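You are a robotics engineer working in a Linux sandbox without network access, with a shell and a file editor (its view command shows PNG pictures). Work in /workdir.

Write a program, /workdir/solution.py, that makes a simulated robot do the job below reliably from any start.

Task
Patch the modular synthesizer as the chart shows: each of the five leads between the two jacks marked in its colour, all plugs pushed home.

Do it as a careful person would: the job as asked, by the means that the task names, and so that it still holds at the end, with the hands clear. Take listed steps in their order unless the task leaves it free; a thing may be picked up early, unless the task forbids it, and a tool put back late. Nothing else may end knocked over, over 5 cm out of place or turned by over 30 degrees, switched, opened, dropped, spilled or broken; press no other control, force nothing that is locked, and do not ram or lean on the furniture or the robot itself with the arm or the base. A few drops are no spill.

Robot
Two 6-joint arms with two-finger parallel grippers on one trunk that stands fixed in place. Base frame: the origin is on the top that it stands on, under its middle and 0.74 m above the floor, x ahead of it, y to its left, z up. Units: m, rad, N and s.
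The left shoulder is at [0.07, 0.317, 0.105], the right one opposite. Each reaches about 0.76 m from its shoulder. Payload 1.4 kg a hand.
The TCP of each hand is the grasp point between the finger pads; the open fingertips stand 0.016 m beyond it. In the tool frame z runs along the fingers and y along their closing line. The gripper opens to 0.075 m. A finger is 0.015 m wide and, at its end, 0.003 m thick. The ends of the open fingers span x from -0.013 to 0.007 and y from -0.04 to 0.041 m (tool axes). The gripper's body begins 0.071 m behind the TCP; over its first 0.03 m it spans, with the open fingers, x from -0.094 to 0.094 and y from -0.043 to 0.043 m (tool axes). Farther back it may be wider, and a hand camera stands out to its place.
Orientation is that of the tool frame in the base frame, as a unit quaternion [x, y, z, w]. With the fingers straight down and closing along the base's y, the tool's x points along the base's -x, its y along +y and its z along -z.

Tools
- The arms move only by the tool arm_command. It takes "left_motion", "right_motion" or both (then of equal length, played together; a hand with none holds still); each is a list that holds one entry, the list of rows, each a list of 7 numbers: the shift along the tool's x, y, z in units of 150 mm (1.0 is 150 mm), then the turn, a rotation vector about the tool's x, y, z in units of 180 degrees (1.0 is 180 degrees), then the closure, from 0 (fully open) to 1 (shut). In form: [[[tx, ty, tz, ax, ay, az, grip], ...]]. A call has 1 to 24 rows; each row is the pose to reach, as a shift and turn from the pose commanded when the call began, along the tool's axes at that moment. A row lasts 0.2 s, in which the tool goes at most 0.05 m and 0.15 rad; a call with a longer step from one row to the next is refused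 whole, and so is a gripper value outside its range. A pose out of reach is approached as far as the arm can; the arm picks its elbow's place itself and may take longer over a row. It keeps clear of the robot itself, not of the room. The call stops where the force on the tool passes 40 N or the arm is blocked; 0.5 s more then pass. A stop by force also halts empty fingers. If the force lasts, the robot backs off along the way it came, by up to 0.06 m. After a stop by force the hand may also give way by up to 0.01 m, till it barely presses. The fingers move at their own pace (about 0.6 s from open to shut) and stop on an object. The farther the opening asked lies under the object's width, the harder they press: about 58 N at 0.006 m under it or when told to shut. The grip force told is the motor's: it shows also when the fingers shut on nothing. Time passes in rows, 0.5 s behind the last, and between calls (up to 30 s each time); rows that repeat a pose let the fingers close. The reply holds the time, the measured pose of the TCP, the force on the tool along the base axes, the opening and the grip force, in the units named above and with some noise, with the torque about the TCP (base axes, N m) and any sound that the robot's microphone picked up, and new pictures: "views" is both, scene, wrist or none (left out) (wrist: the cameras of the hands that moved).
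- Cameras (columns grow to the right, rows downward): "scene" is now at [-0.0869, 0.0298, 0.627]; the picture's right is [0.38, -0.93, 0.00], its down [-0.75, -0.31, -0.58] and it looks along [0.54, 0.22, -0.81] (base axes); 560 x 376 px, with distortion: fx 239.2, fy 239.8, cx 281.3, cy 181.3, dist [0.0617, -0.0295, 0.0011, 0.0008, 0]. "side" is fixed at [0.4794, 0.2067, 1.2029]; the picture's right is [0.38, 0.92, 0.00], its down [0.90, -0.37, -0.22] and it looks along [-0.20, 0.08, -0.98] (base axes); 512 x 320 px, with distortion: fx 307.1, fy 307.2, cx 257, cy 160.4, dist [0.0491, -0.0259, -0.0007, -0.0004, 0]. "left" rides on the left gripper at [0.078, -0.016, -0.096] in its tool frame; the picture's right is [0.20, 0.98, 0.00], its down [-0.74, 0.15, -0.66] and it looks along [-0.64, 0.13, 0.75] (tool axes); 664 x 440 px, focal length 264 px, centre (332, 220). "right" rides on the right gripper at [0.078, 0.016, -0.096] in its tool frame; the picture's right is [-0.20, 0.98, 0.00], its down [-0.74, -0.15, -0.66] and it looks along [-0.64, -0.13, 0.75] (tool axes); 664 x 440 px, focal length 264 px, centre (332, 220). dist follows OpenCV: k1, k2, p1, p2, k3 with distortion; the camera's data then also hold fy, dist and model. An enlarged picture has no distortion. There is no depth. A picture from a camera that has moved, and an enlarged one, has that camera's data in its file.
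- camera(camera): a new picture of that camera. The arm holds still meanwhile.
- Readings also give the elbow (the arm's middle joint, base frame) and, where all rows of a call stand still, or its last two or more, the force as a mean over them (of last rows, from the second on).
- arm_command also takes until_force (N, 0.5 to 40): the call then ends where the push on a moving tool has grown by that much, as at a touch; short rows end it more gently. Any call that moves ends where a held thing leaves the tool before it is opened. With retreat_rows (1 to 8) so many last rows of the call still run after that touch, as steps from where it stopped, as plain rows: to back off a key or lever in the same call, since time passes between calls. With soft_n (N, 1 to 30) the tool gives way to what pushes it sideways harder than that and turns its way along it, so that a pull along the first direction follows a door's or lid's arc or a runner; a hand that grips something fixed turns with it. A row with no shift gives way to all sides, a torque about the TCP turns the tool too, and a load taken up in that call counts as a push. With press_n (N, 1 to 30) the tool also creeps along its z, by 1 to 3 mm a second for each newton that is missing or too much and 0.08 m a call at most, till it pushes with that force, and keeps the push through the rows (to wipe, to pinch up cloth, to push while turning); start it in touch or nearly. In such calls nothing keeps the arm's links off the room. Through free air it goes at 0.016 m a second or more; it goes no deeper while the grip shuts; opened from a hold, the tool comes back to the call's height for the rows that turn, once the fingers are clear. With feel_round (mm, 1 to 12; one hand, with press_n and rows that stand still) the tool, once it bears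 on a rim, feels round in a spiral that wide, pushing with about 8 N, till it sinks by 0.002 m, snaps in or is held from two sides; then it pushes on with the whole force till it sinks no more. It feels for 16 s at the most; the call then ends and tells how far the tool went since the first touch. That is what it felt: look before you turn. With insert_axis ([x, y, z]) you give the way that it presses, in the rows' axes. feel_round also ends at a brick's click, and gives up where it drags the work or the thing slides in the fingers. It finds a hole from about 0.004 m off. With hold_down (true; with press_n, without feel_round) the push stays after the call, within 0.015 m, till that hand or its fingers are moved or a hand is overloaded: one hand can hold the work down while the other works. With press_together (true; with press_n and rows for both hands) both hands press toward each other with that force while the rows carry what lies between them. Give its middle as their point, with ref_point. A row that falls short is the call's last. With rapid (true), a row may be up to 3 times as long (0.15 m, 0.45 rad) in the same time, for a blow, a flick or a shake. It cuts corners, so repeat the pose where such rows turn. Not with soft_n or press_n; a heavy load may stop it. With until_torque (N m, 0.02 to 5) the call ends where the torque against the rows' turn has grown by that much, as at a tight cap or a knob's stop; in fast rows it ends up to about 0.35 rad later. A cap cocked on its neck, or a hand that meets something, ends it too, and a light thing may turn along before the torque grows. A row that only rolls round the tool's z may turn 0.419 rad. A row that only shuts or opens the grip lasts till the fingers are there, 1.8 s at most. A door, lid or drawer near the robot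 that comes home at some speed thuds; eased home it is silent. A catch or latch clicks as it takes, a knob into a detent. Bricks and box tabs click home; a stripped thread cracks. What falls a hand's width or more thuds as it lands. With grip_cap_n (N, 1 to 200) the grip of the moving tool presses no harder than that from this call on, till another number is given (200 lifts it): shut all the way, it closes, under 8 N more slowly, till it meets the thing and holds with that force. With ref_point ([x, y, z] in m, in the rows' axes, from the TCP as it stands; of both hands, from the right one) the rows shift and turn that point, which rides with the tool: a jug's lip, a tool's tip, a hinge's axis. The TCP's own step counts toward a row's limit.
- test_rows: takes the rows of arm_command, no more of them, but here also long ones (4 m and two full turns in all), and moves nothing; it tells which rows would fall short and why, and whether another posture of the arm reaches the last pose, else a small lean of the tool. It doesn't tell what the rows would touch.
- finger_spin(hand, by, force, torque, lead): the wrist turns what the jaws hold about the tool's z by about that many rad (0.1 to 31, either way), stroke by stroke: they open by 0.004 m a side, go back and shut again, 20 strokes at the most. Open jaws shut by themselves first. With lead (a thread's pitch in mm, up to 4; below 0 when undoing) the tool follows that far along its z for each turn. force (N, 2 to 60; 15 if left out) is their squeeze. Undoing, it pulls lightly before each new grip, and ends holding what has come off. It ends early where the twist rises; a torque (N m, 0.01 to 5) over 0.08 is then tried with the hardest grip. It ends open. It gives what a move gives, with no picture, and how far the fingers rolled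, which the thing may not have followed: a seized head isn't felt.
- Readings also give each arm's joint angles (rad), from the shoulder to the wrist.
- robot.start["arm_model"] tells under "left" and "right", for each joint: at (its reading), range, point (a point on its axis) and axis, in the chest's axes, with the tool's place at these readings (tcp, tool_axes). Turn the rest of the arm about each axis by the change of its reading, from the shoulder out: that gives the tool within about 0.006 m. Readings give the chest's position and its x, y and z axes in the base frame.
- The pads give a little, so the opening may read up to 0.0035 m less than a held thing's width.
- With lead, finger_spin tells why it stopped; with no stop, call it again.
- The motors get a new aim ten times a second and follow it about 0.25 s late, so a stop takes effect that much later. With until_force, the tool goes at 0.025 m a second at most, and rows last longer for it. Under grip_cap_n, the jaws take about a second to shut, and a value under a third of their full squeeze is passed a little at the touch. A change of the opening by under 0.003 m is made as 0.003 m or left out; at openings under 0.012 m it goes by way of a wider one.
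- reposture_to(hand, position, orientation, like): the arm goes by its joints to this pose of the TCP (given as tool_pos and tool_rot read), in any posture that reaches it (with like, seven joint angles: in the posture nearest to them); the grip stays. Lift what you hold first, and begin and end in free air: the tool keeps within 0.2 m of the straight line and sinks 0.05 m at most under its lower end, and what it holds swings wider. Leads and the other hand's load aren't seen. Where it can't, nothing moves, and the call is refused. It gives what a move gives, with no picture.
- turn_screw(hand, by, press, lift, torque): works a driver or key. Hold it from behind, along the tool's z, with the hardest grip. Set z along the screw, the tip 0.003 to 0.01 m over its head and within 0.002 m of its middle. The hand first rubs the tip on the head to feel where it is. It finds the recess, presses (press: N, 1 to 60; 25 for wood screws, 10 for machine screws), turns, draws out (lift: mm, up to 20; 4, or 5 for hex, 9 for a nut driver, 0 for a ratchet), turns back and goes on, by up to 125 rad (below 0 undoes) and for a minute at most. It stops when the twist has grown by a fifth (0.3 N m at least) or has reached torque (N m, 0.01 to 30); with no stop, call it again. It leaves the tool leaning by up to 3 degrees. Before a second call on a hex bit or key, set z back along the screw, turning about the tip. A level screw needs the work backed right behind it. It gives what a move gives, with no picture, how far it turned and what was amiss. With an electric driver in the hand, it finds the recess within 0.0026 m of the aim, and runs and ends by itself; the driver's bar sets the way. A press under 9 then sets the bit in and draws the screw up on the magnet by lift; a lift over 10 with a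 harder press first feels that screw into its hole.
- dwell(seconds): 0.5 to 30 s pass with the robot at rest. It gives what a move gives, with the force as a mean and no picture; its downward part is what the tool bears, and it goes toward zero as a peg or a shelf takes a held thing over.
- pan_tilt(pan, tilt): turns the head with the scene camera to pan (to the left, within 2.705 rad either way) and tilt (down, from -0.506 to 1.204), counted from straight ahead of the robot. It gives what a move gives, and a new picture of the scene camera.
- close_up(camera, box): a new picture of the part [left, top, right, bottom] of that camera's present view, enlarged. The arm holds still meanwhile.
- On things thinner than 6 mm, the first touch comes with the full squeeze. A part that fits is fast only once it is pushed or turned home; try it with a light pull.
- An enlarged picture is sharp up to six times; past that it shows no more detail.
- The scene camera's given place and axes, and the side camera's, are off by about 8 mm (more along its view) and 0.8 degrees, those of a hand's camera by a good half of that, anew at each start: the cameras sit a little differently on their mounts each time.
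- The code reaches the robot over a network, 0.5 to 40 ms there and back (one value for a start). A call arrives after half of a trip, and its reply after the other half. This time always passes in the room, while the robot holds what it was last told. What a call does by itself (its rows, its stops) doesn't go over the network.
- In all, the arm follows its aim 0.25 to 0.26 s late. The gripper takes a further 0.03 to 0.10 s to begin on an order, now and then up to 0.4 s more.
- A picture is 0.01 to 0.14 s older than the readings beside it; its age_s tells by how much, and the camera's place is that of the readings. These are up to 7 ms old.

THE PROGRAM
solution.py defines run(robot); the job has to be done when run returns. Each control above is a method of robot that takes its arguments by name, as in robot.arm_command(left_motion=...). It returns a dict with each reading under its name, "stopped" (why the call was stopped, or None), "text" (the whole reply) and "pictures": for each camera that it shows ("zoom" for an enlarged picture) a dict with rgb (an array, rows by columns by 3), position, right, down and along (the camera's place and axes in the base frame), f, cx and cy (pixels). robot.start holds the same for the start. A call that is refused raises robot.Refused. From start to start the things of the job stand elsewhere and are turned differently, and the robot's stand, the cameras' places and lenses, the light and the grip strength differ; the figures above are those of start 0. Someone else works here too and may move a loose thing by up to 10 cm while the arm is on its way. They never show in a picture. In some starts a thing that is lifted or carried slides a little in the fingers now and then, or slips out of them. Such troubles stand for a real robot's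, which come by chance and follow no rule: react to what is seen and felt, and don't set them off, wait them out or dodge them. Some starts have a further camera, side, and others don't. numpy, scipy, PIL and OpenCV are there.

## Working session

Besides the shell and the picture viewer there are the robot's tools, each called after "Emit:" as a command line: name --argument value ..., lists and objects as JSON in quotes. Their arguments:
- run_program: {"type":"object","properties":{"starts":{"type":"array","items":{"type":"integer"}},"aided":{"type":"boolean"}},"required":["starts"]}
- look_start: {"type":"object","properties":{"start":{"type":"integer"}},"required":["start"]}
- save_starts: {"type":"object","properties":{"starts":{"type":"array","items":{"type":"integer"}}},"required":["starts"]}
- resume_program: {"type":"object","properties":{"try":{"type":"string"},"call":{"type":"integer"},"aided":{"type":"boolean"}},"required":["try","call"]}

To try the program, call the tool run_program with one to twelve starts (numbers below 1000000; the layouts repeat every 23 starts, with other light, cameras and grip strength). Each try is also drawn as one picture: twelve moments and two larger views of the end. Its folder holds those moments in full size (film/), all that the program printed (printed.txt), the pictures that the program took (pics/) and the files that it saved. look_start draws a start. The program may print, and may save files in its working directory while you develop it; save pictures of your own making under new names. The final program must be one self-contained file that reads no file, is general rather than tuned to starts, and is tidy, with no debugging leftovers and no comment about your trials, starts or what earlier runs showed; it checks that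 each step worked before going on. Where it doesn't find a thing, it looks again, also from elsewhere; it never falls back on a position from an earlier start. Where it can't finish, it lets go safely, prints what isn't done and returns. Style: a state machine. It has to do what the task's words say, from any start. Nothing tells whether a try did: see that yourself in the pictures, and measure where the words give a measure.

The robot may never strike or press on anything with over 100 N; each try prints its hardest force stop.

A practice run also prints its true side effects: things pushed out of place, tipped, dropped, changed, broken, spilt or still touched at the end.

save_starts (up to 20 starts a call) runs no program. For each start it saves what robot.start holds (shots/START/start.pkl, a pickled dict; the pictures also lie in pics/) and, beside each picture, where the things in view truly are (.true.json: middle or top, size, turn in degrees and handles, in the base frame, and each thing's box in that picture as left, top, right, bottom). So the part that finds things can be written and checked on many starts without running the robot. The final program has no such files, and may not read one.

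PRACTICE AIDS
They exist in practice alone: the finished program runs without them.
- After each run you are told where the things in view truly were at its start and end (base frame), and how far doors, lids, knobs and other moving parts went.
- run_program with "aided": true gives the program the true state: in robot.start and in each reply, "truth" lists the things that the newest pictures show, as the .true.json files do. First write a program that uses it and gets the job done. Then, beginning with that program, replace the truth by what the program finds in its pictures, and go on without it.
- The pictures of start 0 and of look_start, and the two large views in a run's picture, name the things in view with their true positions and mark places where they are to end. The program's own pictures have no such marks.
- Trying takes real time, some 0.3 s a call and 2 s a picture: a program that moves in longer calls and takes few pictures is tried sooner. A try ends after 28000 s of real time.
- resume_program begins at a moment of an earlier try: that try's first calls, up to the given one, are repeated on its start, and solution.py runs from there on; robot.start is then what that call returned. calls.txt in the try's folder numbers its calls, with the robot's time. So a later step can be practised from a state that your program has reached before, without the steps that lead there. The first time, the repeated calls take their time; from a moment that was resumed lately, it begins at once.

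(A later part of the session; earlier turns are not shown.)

View /workdir/v/a.png

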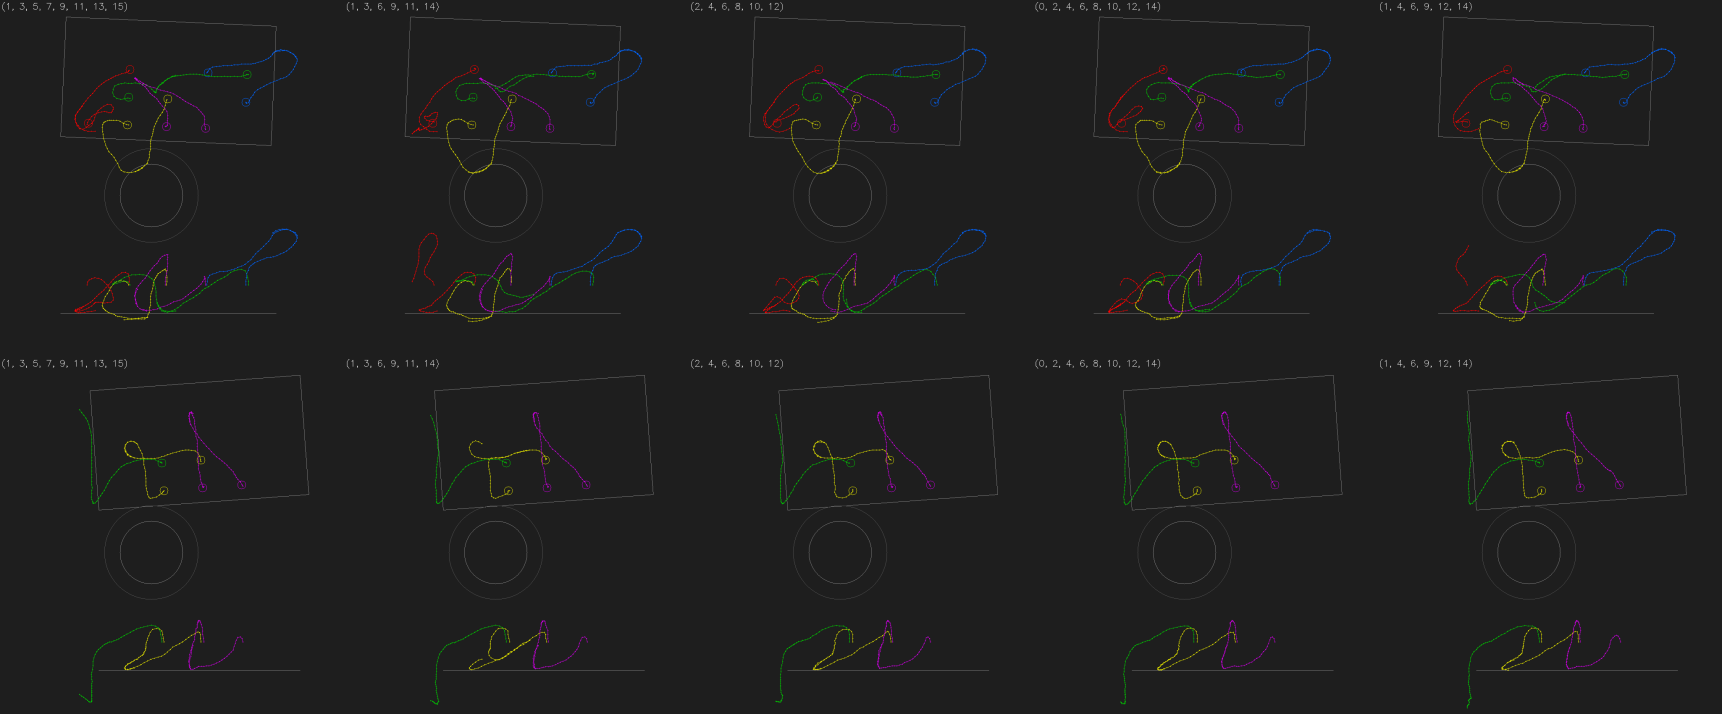

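```bash
cd /workdir; sed -n '/^def litter_round/,/^def standing_plug/p' src/c_plug.py; cat ed.py; ./seg.sh 038_start40 1111 1380 | grep "^==\|lookout\|loose\|grip" | cut -c1-170 | head -60
```

```text
def litter_round(view, plug, colours):
    """Places round a plug, at its height, where the picture shows other parts of leads of these colours."""
    places = plug.middle + grid(*[np.arange(-0.07, 0.07, 0.002)] * 2).reshape(-1, 3)
    pixels, scale = view.project(places), view.f / view.pose.into(plug.middle)[2]
    own = np.any([rod_distance(pixels, *view.project([plug.point(a), plug.point(b)])) < radius * scale
                  for a, b, radius in ((0.0, 0.102, 0.005), (0.034, 0.062, 0.0095))], axis=0)
    member = view.sample(sum(colour_maps(view)[colour] for colour in colours), pixels[None])[0]
    return places[(member > 0.6) & view.inside(pixels) & ~own]


def standing_plug(view, colour, panel, jack):
def sub(f,a,b,n=1):
    f='/workdir/src/'+f+'.py' if '.' not in f else f
    s=open(f).read(); assert s.count(a)>=1,(f,a)
    assert n==0 or s.count(a)==n,(f,a,s.count(a))
    open(f,'w').write(s.replace(a,b))
def cut(f,a,b,new):
    f='/workdir/src/'+f+'.py' if '.' not in f else f
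    s=open(f).read(); i=s.index(a); j=s.index(b,i) if b else len(s); open(f,'w').write(s[:i]+new+s[j:])
== choose_lead red call 1111 t1117
== search red call 1111 t1117
 lookout [.3 .56 .] [.28 .57 .15]
 loose []
 grip False
 lookout [.3 .56 .] [.3 .51 .21]
 loose []
 grip False
 lookout [.29 .55 .] [.24 .53 .14]
 loose []
 grip False
 lookout [.38 .65 .] [.35 .67 .14]
 loose []
 grip False
 lookout [.14 .62 .] [.1 .63 .14]
 loose []
 grip False
 lookout [.46 .79 .] [.39 .64 .15]
 loose []
 grip False
 lookout [.25 .09 .] [.23 .04 .14]
 loose []
 grip False
 lookout [.08 .06 .] [.06 .09 .14]
 loose []
 grip False
 lookout [.29 -.08 .] [.32 -.11 .14]
 loose []
 grip False
 loose []
 grip False
 loose [red [.2541 .3246 .082] dir-109 pitch-135 s0.47]
 grip (left, True, .051, [10.0, 10.0], red [.2541 .3246 .082] dir-109 pitch-135 s0.47, [-.13, .04, -.99]), 74)
== approach red call 1239 t1251
 loose []
== search red call 1250 t1266
 lookout [.25 .32 .08] None
 lookout [.25 .32 .08] None
 lookout [.29 .55 .] [.26 .59 .14]
 loose []
 grip False
 lookout [.25 .09 .] [.24 .1 .15]
 loose []
 grip False
 lookout [.14 .62 .] [.15 .57 .21]
 loose []
 grip False
 lookout [.08 .06 .] [.02 .15 .1]
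 loose []
 grip False
 lookout [.38 .65 .] [.33 .53 .18]
 loose []
 grip False
 lookout [.29 -.08 .] [.25 -.11 .13]
 loose []
 grip False
 lookout [.46 .79 .] [.37 .72 .1]
 loose []
 grip False
 loose []
```

```bash
cd /workdir && wc -l src/*.py && cat src/ff_cord.py
```

```text
   130 src/a_geom.py
    63 src/b_panel.py
   411 src/c_plug.py
   113 src/cc_find.py
    41 src/d_chart.py
   252 src/e_arm.py
   220 src/f_room.py
    51 src/ff_cord.py
   301 src/g_plan.py
   723 src/h_job.py
  2305 total


# ------------------------------------------------------------------ tracing cords

# A cord is traced in steps of this length, each of which may bend aside in these ways.
CORD_STEP = 0.006
BENDS = np.array([size * heading(turn)[:2] for size, count in ((0, 1), (0.22, 6), (0.48, 10), (0.8, 12))
                  for turn in np.linspace(0, 2 * np.pi, count, endpoint=False)])
# The outline (x, y, z) of the nearly shut fingers in the tool frame.
SHUT_FINGERS = [(x, side * y, z) for x, y, z in ((0.0, 0.01, 0.016), (0.012, 0.04, -0.07), (-0.03, 0.045, -0.09)) for side in (-1, 1)]


class CordView:
    """A hand's picture as evidence of where cords run; `panel` is where that picture shows the panel."""

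    def __init__(self, room, arm, view, panel):
        self.room, self.view = room, view
        self.members = {colour: cv2.GaussianBlur(member, (0, 0), 1.0) for colour, member in colour_maps(view).items()}
        self.bare = 1 - np.minimum(cv2.dilate(sum(self.members.values()), np.ones((3, 3))), 1)
        cv2.fillConvexPoly(self.bare, cv2.convexHull(view.project((view.pose * arm.mount.inverse()).out(SHUT_FINGERS)).astype(np.int32)), 0)
        view.pose = room.panel * panel.inverse() * view.pose

    def support(self, colour, points, ways):
        """How much the picture speaks for a cord through these points, or against it."""
        view, member = self.view, self.members[colour]
        across = np.cross(ways, unit(points - view.pose.p))
        middle, *flanks = (view.project(points + k * 0.005 * unit(across)) for k in (0, -1, 1))
        ridge = view.sample(member, middle) - 0.45 * sum(view.sample(member, flank) for flank in flanks)
        hidden = (points[..., 2] < PANEL_Z) & self.room.in_sight(view.pose.p, points, PANEL_Z)
        return (ridge * np.linalg.norm(across, axis=-1) - NEG * view.sample(self.bare, middle)) * view.inside(middle) * ~hidden


def traced_cord(room, views, jack, length):
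    """Points along the cord of a seated plug, as far as the views bear them out; found by a beam search."""
    starts = room.jack_point(jack, PLUG_LENGTH - SHAFT_LENGTH) + grid(*[[-0.002, 0, 0.002]] * 2).reshape(-1, 1, 3)
    paths, gains = starts + np.outer([-CORD_STEP, 0], UP), np.zeros((len(starts), 1))
    for _ in range(int(length / CORD_STEP)):
        way = unit(paths[:, -1] - paths[:, -2])
        side = unit(np.cross(way, [0.6, 0.7, 0.4]))
        ways = unit(way[:, None] + BENDS @ np.stack([side, np.cross(way, side)], 1))
        points = paths[:, -1:] + CORD_STEP * ways
        support = np.mean([view.support(room.seated[jack], points, ways) for view in views], axis=0)
        again = np.linalg.norm(points[:, :, None] - paths[:, None, :-3], axis=3).min(axis=2, initial=1.0) < 0.005
        sunk = np.minimum(room.case_distance(points), points[..., 2]) < -0.003
        gain = gains[:, -1:] + support * ~again - OFF - BEND * np.sum(BENDS ** 2, axis=1) - sunk
        order = np.argsort(-gain, axis=None)
        cells = np.round(np.concatenate([points / 0.003, ways / 0.4], 2).reshape(-1, 6)[order])
        i, j = np.unravel_index(order[np.sort(np.unique(cells, axis=0, return_index=True)[1])[:BEAM]], gain.shape)
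        paths, gains = np.concatenate([paths[i], points[i, j, None]], 1), np.c_[gains[i], gain[i, j]]
    return paths[0, 1:2 + gains[0].argmax()]
NEG,OFF,BEND,BEAM=0.5,0.1,0.4,300
```

```bash
cd /workdir && cat src/h_job.py
```

```text
# ------------------------------------------------------------------ the job

ORDER = ["yellow", "purple", "green", "blue", "red"]
HOME_RISE, SNAG_LAG, STUCK_LAG, CLEAR_HEIGHT = 0.0017, 0.012, 0.013, 0.21
MOST_STEPS, MOST_HITCHES, MOST_SETBACKS = 1500, 12, 40
# The least opening that the fingers read when they have shut on each part of a lead.
THINNEST = {PINCH_AT: 0.0100, CORD_AT: 0.0006, SHAFT_AT: 0.0024}
# A plug that lies farther out than this may swing off the table when its lead is taken by the other end.
BRINK = 0.37
# Places round the synthesizer to look at, in the panel's frame.
SPOTS = [(0.14, 0.34), (0.06, 0.23), (0.06, -0.23), (0.12, -0.40), (0.2, 0.48), (-0.1, 0.28), (-0.1, -0.28)]
# Ways out from under a cord: a move towards the camera's side (m), a lean that way and a turn (degrees).
SHEDS = [(-0.10, -35, 0), (0.10, 25, 0), (0.03, 10, 70), (0.03, 10, -70), (-0.06, -35, 50), (-0.06, -35, -50)]


def post(arm, direction, reach, height, tilt):
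    """A pose with the hand stretched out from its arm's foot, tipped outwards by `tilt` degrees."""
    return Pose(arm.kin.base + reach * heading(direction) + UP * height, hand_rot(direction + np.pi, -np.radians(tilt)))


def plumb_line(arm, heights):
    """The poses within reach at these heights over the arm's aim."""
    return [pose for pose in (arm.kin.eased(arm.aim.shifted(UP * height)) for height in heights) if pose]


class Job:
    """The state machine. Each state is a method that returns the next state, or None at the end."""

    def __init__(self, robot):
        self.robot, self.head = robot, Head(robot)
        self.left, self.right = Arm(robot, "left"), Arm(robot, "right")
        self.room = Room([self.left, self.right])
        self.rest = {self.left: post(self.left, 1.52, 0.36, 0.18, 17), self.right: post(self.right, -0.26, 0.22, 0.22, 20)}
        self.marked, self.whereabouts, self.home = {}, {}, set()
        self.hitches, self.tries, self.presses, self.doubts = Counter(), Counter(), Counter(), Counter()
        self.setbacks = self.snags = 0
        self.clutter, self.eyes, self.shunned_rots, self.shunned_spots = np.zeros((0, 3)), [], [], []
        self.arm, self.pinch_at = self.left, PINCH_AT
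        self.colour = self.jack = self.grip = self.held = self.cord = self.spot = None
        self.panel = self.head_panel = self.stance = self.outwards = None
        self.depth, self.farther = 0.0, np.zeros(3)
        self.sighted, self.in_doubt, self.inspected = False, False, True

    # -- helpers

    def attempt(self, step, most):
        """Count a try at a step for the present plug."""
        self.tries[step] += 1
        if self.tries[step] > most:
            raise Hitch(f"too many tries to {step}")

    def holding(self):
        return self.arm.jaws == 0 and THINNEST[self.pinch_at] < self.arm.opening < 0.0165

    def check_hold(self):
        if not self.holding():
            raise Hitch("the plug has slipped")

    def seated_ends(self):
        return [jack for jack in self.marked[self.colour] if jack in self.room.seated]

    def cord_in_front(self):
        """Whether the cord has to lie on the camera's side; behind the fingers, one that runs sideways jams the swing."""
        return bool(self.seated_ends() or self.tries["jammed"])

    def proceed(self, arm, path):
        """Follow a path in stretches, the shortest among the cords; back off where something holds the hand back."""
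        laden = self.held is not None and arm is self.arm
        path, k = [arm.aim] + path, 1
        while k < len(path):
            free = takewhile(lambda pose: not self.room.may_hook(arm, pose), path[k - 1:k + (3 if laden else 8)])
            end = k + max(len(list(free)) - 1, 1)
            arm.follow(path[k:end], step=0.045, turn=0.145)
            if np.linalg.norm(arm.pose.p - arm.aim.p) > SNAG_LAG:
                arm.follow(path[max(k - 3, 0):end][::-1], step=0.045, turn=0.145)
                arm.settle()
                raise Snag(arm)
            if laden:
                self.cord = self.cord.moved(arm.aim)
                self.check_hold()
            k = end

    def travel(self, arm, goal):
        laden = self.held is not None and arm is self.arm
        path = goal and self.room.route(arm, goal, *((self.held, self.cord) if laden else ()))[0]
        if not path:
            raise Hitch("no way there")
        self.proceed(arm, path)
        if np.linalg.norm(arm.pose.p - goal.p) > 0.025:
            raise Hitch("the arm did not get there")

    def make_way(self, arm):
        """Take the other arm out of this one's way."""
        if arm is self.left and np.linalg.norm(self.right.aim.p - self.rest[self.right].p) > 0.03:
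            self.travel(self.right, self.rest[self.right])
        if arm is self.right and (self.left.aim.p[1] < 0.25 or self.left.aim.p[2] < 0.15):
            self.travel(self.left, post(self.left, 0.3, 0.24, 0.27, 30))

    def go_to_rest(self):
        for arm in (self.right, self.left):
            self.travel(arm, self.rest[arm])

    def pinch(self, grip, steps):
        """From just above a grip, go along the fingers till their tips bear, at most `steps` beyond it, and shut them."""
        arm, ahead = grip.arm, grip.arm.pose.R[:, 2]
        arm.shift(ahead * (LOW + 0.004 * bool(steps)), step=0.008)
        for _ in range(steps):
            if arm.lag(ahead) > 0.0045:
                break
            arm.shift(ahead * 0.003)
        if steps or arm.lag(ahead) > 0.0045:
            preload = 0.0025 + (grip.opening / 2 - grip.radius) * abs(arm.pose.R[2, 1])
            arm.shift(ahead * (preload - arm.lag(ahead)))
        self.pinch_at = grip.at
        arm.set_jaws(0.0, hold=2, grip_cap_n=200)

    def meet_case(self, pivot, wanted):
        """Push the lightly held plug on till its tip is felt or seen to bear on the case; tells the swing from there."""
        arm, before = self.left, self.held
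        arm.go(pivot.pose(0, 0.003), step=0.008)
        for _ in range(4):
            if arm.lag(pivot.push) > 0.005 or not self.holding():
                break
            self.held = copy(before)
            with suppress(Hitch):
                self.measure_held()
            if self.held.score > 0.65 and pivot.sign * (pitch_in_hand(before) - pitch_in_hand(self.held)) > 0.12:
                break
            self.held = before
            arm.shift(pivot.push * 0.009, step=0.005)
        ahead = (arm.pose.out(self.held.tip) - pivot.spot) @ pivot.push
        return Pivot(self.held, wanted, (pivot.spot + ahead * pivot.push) * [1, 1, 0], pivot.push, pivot.leans[0], pivot.sign)

    def swing(self, pivot, wanted):
        """Push the lightly held plug through its swing, as far as it goes with ease."""
        arm, beyond = self.left, 0.004
        for shares in ((0.1, 0.2, 0.3), (0.4, 0.5), (0.6, 0.7), (0.8, 0.9), (1.0,)):
            self.check_hold()
            self.held = plug_in_hand(self.colour, wanted + 0.1 * pivot.sign, pivot.pinch, pivot.length)
            if shares[0] > 0.1 and arm.lag(pivot.push) > STUCK_LAG:
                return
            arm.follow([pivot.pose(share, beyond) for share in shares], step=0.007, turn=0.06)
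        expected = self.held
        for _ in range(3):
            self.measure_held()
            short = pivot.sign * (pitch_in_hand(self.held) - wanted)
            if short < 0.06 or arm.lag(pivot.push) > STUCK_LAG + 0.004 * (short < 0.3):
                return
            arm.shift(pivot.push * min(short * pivot.length, 0.012), step=0.005)
            self.held = expected

    def push(self, rest, sunk, force):
        """Push the held plug down its jack, `sunk` below the command `rest`; tells how far below that it is then."""
        return self.left.bear(rest, self.held.middle, -self.panel.R[:, 2], sunk, force)

    def feed(self, force):
        """Ease the command back to where the held plug is; if its tip seems to be in the jack, after a push."""
        arm, down = self.left, -self.panel.R[:, 2]
        rest = arm.aim.shifted(-down * arm.lag(down, self.held.middle))
        if self.tip_over_jack()[2] < -0.003:
            self.push(rest, self.push(rest, 0.002, force), 1.0)
        else:
            arm.go(rest, step=0.004)

    def measure_held(self):
        """See how the plug sits in the hand; where a cord or a shadow hides it, it is taken to sit as it did just before.

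        `farther` corrects its distance from the camera, where a picture tells least.
        """
        arm = self.left
        self.check_hold()
        view = arm.look(arm.pose.out(self.held.point(0.040)), 3.6)
        view.pose = arm.mount
        held = held_plug(view, self.held.shifted(-self.farther))
        if self.held.score > 0.6 and held.score < (0.4 if held.axis @ self.held.axis > 0.85 else 0.7):
            self.held.score -= 0.1
        elif held.score < 0.4:
            raise Hitch("no plug seen in the hand")
        else:
            self.held = held.shifted(self.farther)

    def measure_panel(self, afresh=False):
        """Find the panel in the left hand's picture, `afresh` if the hand has come from elsewhere since it was seen last.

        Gives the picture, and whether it showed the panel.
        """
        view, jacks = self.left.look(), self.room.free_jacks()
        plugs = [(jack, self.room.seated[jack]) for jack in self.home]
        if afresh:
            panel, seen = panel_near(view, self.panel, self.left.pose.p, jacks, plugs)
        else:
            panel, seen = fit_panel(view, self.panel, jacks, 0.02, plugs)
        if seen:
            self.panel = panel
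        elif afresh:
            raise Hitch("the jacks are not seen")
        return view, bool(seen)

    def room_near(self, arm, place):
        """The room as a hand sees it, if the case is near a place and in its sight."""
        room = self.room
        if room.case_distance(place) > 0.06:
            return room
        panel, seen = panel_near(arm.look(), room.panel, place, room.free_jacks(), tilt_doubt=0.04)
        return room.as_seen(panel) if len(seen) > 3 and np.linalg.norm(panel.into(place) - room.panel.into(place)) < 0.028 else room

    def tip_over_jack(self):
        return self.panel.into(self.left.pose.out(self.held.tip)) - jack_place(self.jack)

    def has_entered(self):
        """Look whether the held plug's tip is down in its jack, and note it if so."""
        self.measure_panel()
        *aside, height = self.tip_over_jack()
        if height < -0.0055 and np.hypot(*aside) < 0.008:
            self.room.seated[self.jack], self.depth = self.colour, -height
        return self.jack in self.room.seated

    def choose_grip(self, plugs, room, view=None):
        """Choose a plug, a hand and a grip, to put it in or else to move it; tells whether there is any.

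        With the `view` from over the present grip, the choice heeds what lies round the plug and stays near that grip.
        """
        best, detour, present = (np.inf, None), 1.0 + self.tries["move the plug"], view and self.grip
        colours = [colour for colour in ORDER if colour != self.colour or not self.seated_ends()]
        ways = [(self.left, PINCH_AT, True, 0.0)]
        ways += [(arm, at, False, detour + 1.2 * (at != PINCH_AT)) for at in RADIUS_AT for arm in room.arms]
        for plug in plugs:
            around = room.as_seen(room.panel.shifted(room.intrusion(plug)))
            litter = litter_round(view, plug, colours) if view else ()
            risk = 2 * (1 - plug.score) + 3 * any(other.middle[0] > max(plug.middle[0], BRINK) for other in plugs)
            for arm, at, to_insert, extra in ways:
                for gaps, narrow in pad_gaps(at):
                    grip = Grip(arm, plug, at, gaps, to_insert)
                    cost = risk + extra + narrow + 0.6 * self.tries[arm.side, at]
                    cost += 0.3 * bool(present and (arm, at) != (present.arm, present.at))
                    if cost < best[0]:
                        effort, grip.pose = best_grip(around, grip, 3.0 * self.cord_in_front(),
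                                                      present.pose.R if present and arm is present.arm else None,
                                                      self.shunned_rots, litter, best[0] - cost)
                        best = (cost + effort, grip) if grip.pose else best
        if best[1]:
            self.grip, self.whereabouts[self.colour] = best[1], best[1].plug.middle
        return bool(best[1])

    def choose_cord(self, cords):
        """Choose a grip on one of these caught cords, another at each try, and the way to draw it; tells whether there is any."""
        panel, turn = self.room.panel, self.presses[self.jack] - 1
        for k in range(turn, turn + len(cords)):
            point, way, side = cords[k % len(cords)]
            lead = Plug(None, point + (CORD_AT - BARREL_MIDDLE) * way, way).moved(panel)
            self.grip = Grip(self.left, lead, CORD_AT, pad_gaps(CORD_AT)[0][0], False)
            _, self.grip.pose = best_grip(self.room, self.grip, present=self.left.pose.R)
            if self.grip.pose:
                self.outwards = panel.R @ unit((side + 0.3 * way) * [1, 1, 0] + 0.6 * UP)
                return True
        return False

    def views(self):
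        """Pictures of the table, first of where the present lead is likely to be, each with the area that it shows."""
        room, likely = self.room, self.whereabouts.get(self.colour)
        right_side = room.panel.out([0.06, -0.33, -PANEL_Z])
        if likely is None or room.panel.into(likely)[1] < -CASE_Y:
            self.make_way(self.left)
            yield self.head.look(right_side, 0.26), right_side, 0.32
        spots = [room.panel.out([x, y, -PANEL_Z]) for x, y in SPOTS]
        if likely is not None:
            spots = [likely, likely] + sorted(spots, key=lambda spot: np.linalg.norm(spot - likely))
        for spot in spots:
            arm = self.left if self.left.kin.radius(spot) < self.right.kin.radius(spot) + 0.1 else self.right
            self.make_way(arm)
            pose = lookout(room, arm, spot, self.eyes)
            if pose:
                self.travel(arm, pose)
                self.eyes.append(pose.out(arm.mount.p))
                yield arm.look(spot, 1.1), spot, 0.2
        self.go_to_rest()
        for centre, radius in ((room.panel.p, 0.2), (right_side, 0.3)):
            yield self.head.look(centre, radius), centre, radius + 0.05

    # -- states

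    def survey(self):
        """Find the synthesizer and read the chart; if that fails, with the left arm elsewhere and in a wider view."""
        self.go_to_rest()
        for aside, radius in ((0.0, 0.26), (0.0, 0.36), (0.13, 0.3), (-0.13, 0.3)):
            view, guess = self.head.look([0.28, 0.26 + aside, 0.09], radius), Pose([0.21, 0.26 + aside, PANEL_Z], np.eye(3))
            panel, seen = fit_panel(view, search_panel(view, guess, JACKS, 0.13, 0.25), JACKS, 0.01)
            reading = read_chart(view, panel) if len(seen) >= 13 else None
< truncated lines 291-435 >
...d sum(jack_place(jack)[0] for jack in self.marked[self.colour]) < 0:
            side = np.sign(room.panel.into(arm.pose.p)[1] - jack_place(self.jack)[1])
            for jack, facing in (((2 - 2 * side, 2), 75), (self.jack, 105)):
                R = hand_rot(arm.kin.outward(room.jack_point(jack)) - side * np.radians(facing))
                self.travel(arm, arm.kin.eased(upright_pose(room.panel, self.held, R, jack, height), 0.03))
        self.travel(arm, arm.kin.eased(upright_pose(room.panel, self.held, self.stance, self.jack, height), 0.03))
        arm.go(entry_pose(arm, room.panel, self.held, self.stance, self.jack, 0.02)[0], step=0.015)
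        return self.take_aim

    def take_aim(self):
        """Over the jack, see where the plug sits in the hand and where the panel lies under it."""
        self.attempt("meet the jack", 5)
        arm, pitch = self.left, pitch_in_hand(self.held)
        self.measure_held()
        self.measure_panel(afresh=True)
        tipped = max(entry_pose(arm, self.panel, self.held, self.stance, self.jack, h)[1] for h in (0.004, -ENTRY_DEPTH))
        if abs(pitch_in_hand(self.held) - pitch) > 0.14 or tipped > MOST_TIPPED:
            self.proceed(arm, plumb_line(arm, (0.02, 0.04)))
            return self.turn_plug
        return self.align

    def align(self):
        """Bring the tip just over the jack, by the hand's camera."""
        arm, arm.snapped = self.left, False
        for height in (0.012, 0.008) + (0.0055,) * 5:
            arm.go(arm.corrected(entry_pose(arm, self.panel, self.held, self.stance, self.jack, height)[0]))
            touching = arm.lag(-UP) > 0.007
            if height < 0.006 or touching:
                self.measure_panel()
                miss = np.hypot(*self.tip_over_jack()[:2])
                if miss < 0.0008 or touching:
                    break
        return self.enter if miss < 0.0025 else self.back_off

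    def enter(self):
        """Feed the tip into the jack, as far as it goes with a light push."""
        arm = self.left
        arm.go(arm.corrected(entry_pose(arm, self.panel, self.held, self.stance, self.jack, -ENTRY_DEPTH)[0]), step=0.003)
        self.feed(ENTRY_FORCE)
        if self.has_entered():
            return self.check
        height, eye = self.tip_over_jack()[2], self.panel.into(arm.pose.out(arm.mount.p))[2]
        if abs(height) < 0.0055:
            change = (self.held.tip - arm.mount.p) * height / (eye - height)
            self.held, self.farther = self.held.shifted(change), self.farther + change
        return self.feel

    def feel(self):
        """Let the tip, which bears on the jack's rim, feel round for the hole."""
        arm = self.left
        with suppress(Hitch):
            arm.go(arm.aim, hold=2, press_n=ENTRY_FORCE, feel_round=4 + self.tries["meet the jack"],
                   insert_axis=[float(v) for v in -self.panel.R[:, 2] @ arm.aim.R])
        arm.settle()
        self.feed(1.5 * ENTRY_FORCE)
        return self.check if self.has_entered() else self.back_off

    def back_off(self):
        """Lift the tip off the panel for a new try; if it does not come up, it is in the jack after all."""
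        arm, start = self.left, self.left.pose
        arm.go(start.shifted(0.006 * self.panel.R[:, 2]), step=0.004)
        if arm.lag(UP) > 0.0045 and np.hypot(*self.tip_over_jack()[:2]) < 0.005:
            arm.go(start)
            self.room.seated[self.jack], self.depth = self.colour, 0.009
            return self.check
        arm.follow([start.shifted(0.012 * self.panel.R[:, 2]),
                    entry_pose(arm, self.panel, self.held, self.stance, self.jack, 0.02)[0]], step=0.008)
        return self.take_aim

    def revisit(self):
        """Come down over a plug that stands in its jack but is not home."""
        arm, room = self.left, self.room
        self.arm, self.pinch_at, self.panel, self.depth, arm.snapped = arm, PINCH_AT, room.panel, ENTRY_DEPTH, False
        facings = arm.kin.outward(room.jack_point(self.jack)) + np.radians(np.arange(75, 286, 15))
        holds = press_holds(room, arm, room.panel, self.colour, facings, self.jack)
        if not holds:
            raise Hitch("the jack is out of reach")
        _, hold, R = min(holds, key=lambda option: option[0] + shunning(option[2], self.shunned_rots))
        self.shunned_rots.append(R)
        self.make_way(arm)
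        arm.jaws = REGRIP_OPENING
        self.travel(arm, arm.kin.eased(upright_pose(room.panel, hold, R, self.jack, 0.06), 0.03))
        arm.go(entry_pose(arm, room.panel, hold, R, self.jack, 0.03)[0], step=0.015)
        self.measure_panel(afresh=True)
        arm.go(arm.corrected(entry_pose(arm, self.panel, hold, R, self.jack, 0.0)[0]), step=0.008)
        self.held = hold
        return self.check

    def check(self):
        """Open the fingers, so that the plug stands free in its jack, and see whether it is home."""
        arm = self.left
        arm.set_jaws(REGRIP_OPENING + 0.002)
        view, seen = self.measure_panel()
        plug = standing_plug(view, self.colour, self.panel, self.jack)
        self.sighted = seen and plug.score > 0.4
        if self.sighted:
            self.depth = min(SHAFT_LENGTH - plug.rise, SHAFT_LENGTH)
        if arm.snapped and not (self.sighted and plug.rise > 2 * HOME_RISE) \
                or self.sighted and plug.rise < HOME_RISE and self.presses[self.jack] > 1 and self.tries["press the plug home"]:
            return self.withdraw
        if self.tries["press the plug home"] and self.depth > SHAFT_LENGTH - 0.008 \
                and self.choose_cord(caught_cords(view, self.panel, self.jack)):
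            return self.free_cord
        return self.regrip

    def free_cord(self):
        """Draw out the cord that is caught under the standing plug's barrel and keeps it from going home."""
        arm, self.held = self.left, None
        self.hitches[self.colour] += 1
        self.proceed(arm, plumb_line(arm, (0.02, 0.04)))
        self.travel(arm, hover_pose(arm, self.grip.pose))
        self.panel = self.room.panel
        self.measure_panel(afresh=True)
        low = backed(self.panel * self.room.panel.inverse() * self.grip.pose, LOW)
        arm.go(arm.corrected(low), step=0.015)
        arm.go(arm.corrected(low))
        self.pinch(self.grip, 4)
        if self.holding():
            rest, drawn = arm.pose.shifted(0.002 * UP), 0.0
            for force in np.arange(2.0, CORD_FORCE + 1, 2.0):
                drawn = max(arm.bear(rest, PINCH, self.outwards, drawn, force), 0.0)
                if drawn > 0.015:
                    break
            arm.go(Pose(arm.pose.p + 0.006 * UP, rest.R), step=0.008, turn=0.06)
        arm.set_jaws(REGRIP_OPENING)
        return self.lift_clear

    def regrip(self):
        """Take the standing plug anew, so that the fingers do not jam it in the jack."""
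        arm, room = self.left, self.room
        self.attempt("press the plug home", 5)
        facings = bearing(arm.pose.R[:, 0]) + np.radians(np.arange(-24, 25, 8))
        holds = [(cost + turn_between(R, arm.pose.R), hold, R)
                 for cost, hold, R in press_holds(room, arm, self.panel, self.colour, facings, self.jack)]
        if not holds:
            raise Hitch("no room to press the plug")
        holds.sort(key=lambda option: option[0])
        for _, hold, R in holds[:12] + holds[:1]:
            if arm.reaches([pressing_pose(arm, self.panel, hold, R, self.jack, SHAFT_LENGTH, FULL_FORCE)]):
                break
        self.held = hold
        target = upright_pose(self.panel, hold, R, self.jack, -min(self.depth + 0.004 * self.tries["missed"], SHAFT_LENGTH))
        arm.go(arm.corrected(target), step=0.006, turn=0.06)
        arm.go(arm.corrected(target))
        arm.set_jaws(0.0, hold=2)
        if self.holding():
            return self.press
        if self.depth == SHAFT_LENGTH and not self.sighted:
            del room.seated[self.jack]
            raise Hitch("the plug has left the jack")
        self.depth = SHAFT_LENGTH
        self.tries["missed"] += 1
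        return self.check

    def press(self):
        """Push straight down the jack, harder and harder, till the plug snaps home."""
        arm, arm.snapped = self.left, False
        rest, sunk, force = arm.aim, 0.0, ENTRY_FORCE
        self.presses[self.jack] += 1
        with suppress(Hitch):
            for _ in range(16):
                before, done = sunk, arm.snapped
                sunk = self.push(rest, sunk + 0.002, force)
                spare = MOST_FORCE - max(force, arm.force)
                if done or spare < 1.5 and sunk - before < 0.001 or self.depth + sunk > SHAFT_LENGTH + 0.008:
                    break
                force = max(force, 18.0) if arm.snapped else force + min(5.0 * (sunk - before < 0.003), spare / 2 + 0.5)
            sunk = self.push(rest, sunk, 2.0)
        self.depth = min(self.depth + sunk, SHAFT_LENGTH)
        return self.check

    def withdraw(self):
        """Note the plug as home, and where the panel lies as the left arm reckons it; if that is far off, it may have moved."""
        room = self.room
        shift = (self.panel.out(jack_place(self.jack) + 0.1 * UP) - room.jack_point(self.jack)) * [1, 1, 0]
        if self.home and (np.linalg.norm(shift) > 0.02 or abs(bearing(room.panel.R.T @ self.panel.R[:, 0])) > 0.14):
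            self.in_doubt = True
        else:
            room.shift(shift * 1.5 / (1 + len(room.seated)))
        self.home.add(self.jack)
        self.held, self.setbacks, self.eyes, self.shunned_spots = None, 0, [], []
        side = np.sign(room.panel.into(self.whereabouts.get(self.colour, room.panel.p))[1])
        self.whereabouts[self.colour] = room.panel.out([0.07, side * (CASE_Y + 0.07), -PANEL_Z])
        return self.lift_clear

    def lift_clear(self):
        """Raise the empty hand over the cords."""
        self.proceed(self.arm, plumb_line(self.arm, np.arange(0.02, CLEAR_HEIGHT + 0.01 - self.arm.aim.p[2], 0.02)))
        return self.choose_lead

    def shed(self):
        """Slip the hand out from under a cord that lies over it: sink, tip and move aside."""
        arm = self.arm
        ahead, lean, turn = SHEDS[self.snags % len(SHEDS)]
        self.snags += 1
        start, facing = arm.kin.eased(arm.aim, 0.0) or arm.pose, bearing(arm.aim.R[:, 0])
        for share in (1.0, 0.7, 0.4):
            place = (start.p + share * ahead * heading(facing)) * [1, 1, 0] + 0.145 * UP
            goal = arm.kin.eased(Pose(place, hand_rot(facing + share * np.radians(turn), share * np.radians(lean))))
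            if goal and self.room.clearance(arm, goal, arm.jaws) > 0.005:
                self.proceed(arm, arm.kin.sweep([start, goal]))
                break
        return self.lift_clear

    def recover(self):
        """After a hitch: lay a held plug on the table or, failing that, on what is below it; open the fingers."""
        arm, self.pinch_at = self.arm, CORD_AT
        if self.held is not None and self.holding() and self.jack not in self.room.seated:
            self.tries["recover"] += 1
            if self.tries["recover"] == 1:
                self.tries["move the plug"] = 0
                arm.set_jaws(0.0, grip_cap_n=200)
                self.proceed(arm, plumb_line(arm, (0.015, 0.03)))
                return self.lay_down
            if self.tries["recover"] == 2:
                self.proceed(arm, list(takewhile(lambda pose: self.room.clearance(arm, pose, 0.014, self.held) > 0.002,
                                                 plumb_line(arm, -np.arange(0.01, 0.3, 0.01)))))
        if self.held is not None:
            self.whereabouts[self.colour], self.held = arm.pose.p * [1, 1, 0], None
        arm.set_jaws(WORK_OPENING, grip_cap_n=200)
        return self.lift_clear

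    def inspect(self):
        """With the arms out of the way, see whether the synthesizer has moved and how the plugs sit."""
        room = self.room
        self.go_to_rest()
        self.in_doubt, self.inspected = False, True
        view = self.head.look(room.panel.p + 0.02 * UP, 0.18)
        panel, rings = fit_panel(view, search_panel(view, self.head_panel, room.free_jacks(), 0.1, 0.2), JACKS, 0.01)
        if len(rings.keys() & room.free_jacks()) < 0.6 * len(room.free_jacks()):
            return self.choose_lead
        shift, turn = (panel.p - self.head_panel.p) * [1, 1, 0], bearing(self.head_panel.R.T @ panel.R[:, 0])
        if np.linalg.norm(shift) > 0.007 or abs(turn) > 0.04:
            self.head_panel, room.panel = panel, Pose(room.panel.p + shift, exp_rot(UP * turn) @ room.panel.R)
        plugs = {jack: standing_plug(view, colour, panel, jack) for colour in ORDER for jack in self.marked[colour]}
        usual = np.median([plug.rise for plug in plugs.values() if plug.score > 0.6] + [0.0008] * 2)
        for jack, plug in plugs.items():
            bare = rings.get(jack, 0) > 0.85
            if bare and plug.score < 0.4:
                room.seated.pop(jack, None)
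                self.home.discard(jack)
            elif plug.score > 0.6 and not bare:
                room.seated[jack] = plug.colour
                if jack in self.home and plug.rise > usual + 0.0012 * (1 + self.doubts[jack]):
                    self.doubts[jack] += 1
                    self.home.discard(jack)
        return self.choose_lead

    def finish(self):
        """Park the arms; the left one turned back, which takes its shoulder farthest from the cords."""
        self.go_to_rest()
        self.travel(self.left, post(self.left, 2.4, 0.29, 0.24, 25))
        return None

    def after(self, trouble):
        """The state that follows a hitch."""
        self.setbacks, self.in_doubt = self.setbacks + 1, bool(self.marked)
        if self.setbacks > MOST_SETBACKS and self.held is None:
            return None
        if isinstance(trouble, Snag) and self.held is None:
            self.arm = trouble.args[0]
            if self.room.seated and self.arm is self.left:
                return self.shed
        if isinstance(trouble, Snag) and self.spot is not None:
            self.shunned_spots += [self.spot, self.spot]
        self.hitches[self.colour] += 1
        return self.recover

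    def report(self):
        if not self.marked:
            print("Not done: the synthesizer or its chart was not found, so no lead is patched.")
        for colour, jacks in self.marked.items():
            missing = sum(jack not in self.home for jack in jacks)
            if missing:
                print(f"Not done: {missing} of the {colour} lead's two plugs not home.")


def run(robot):
    job = Job(robot)
    state, steps = job.survey, 0
    while state is not None:
        steps += 1
        if steps == MOST_STEPS:
            job.hitches.update(dict.fromkeys(ORDER, MOST_HITCHES))
        try:
            state = state()
        except (Hitch, robot.Refused, ValueError, cv2.error) as trouble:
            state = job.after(trouble)
    job.report()
```

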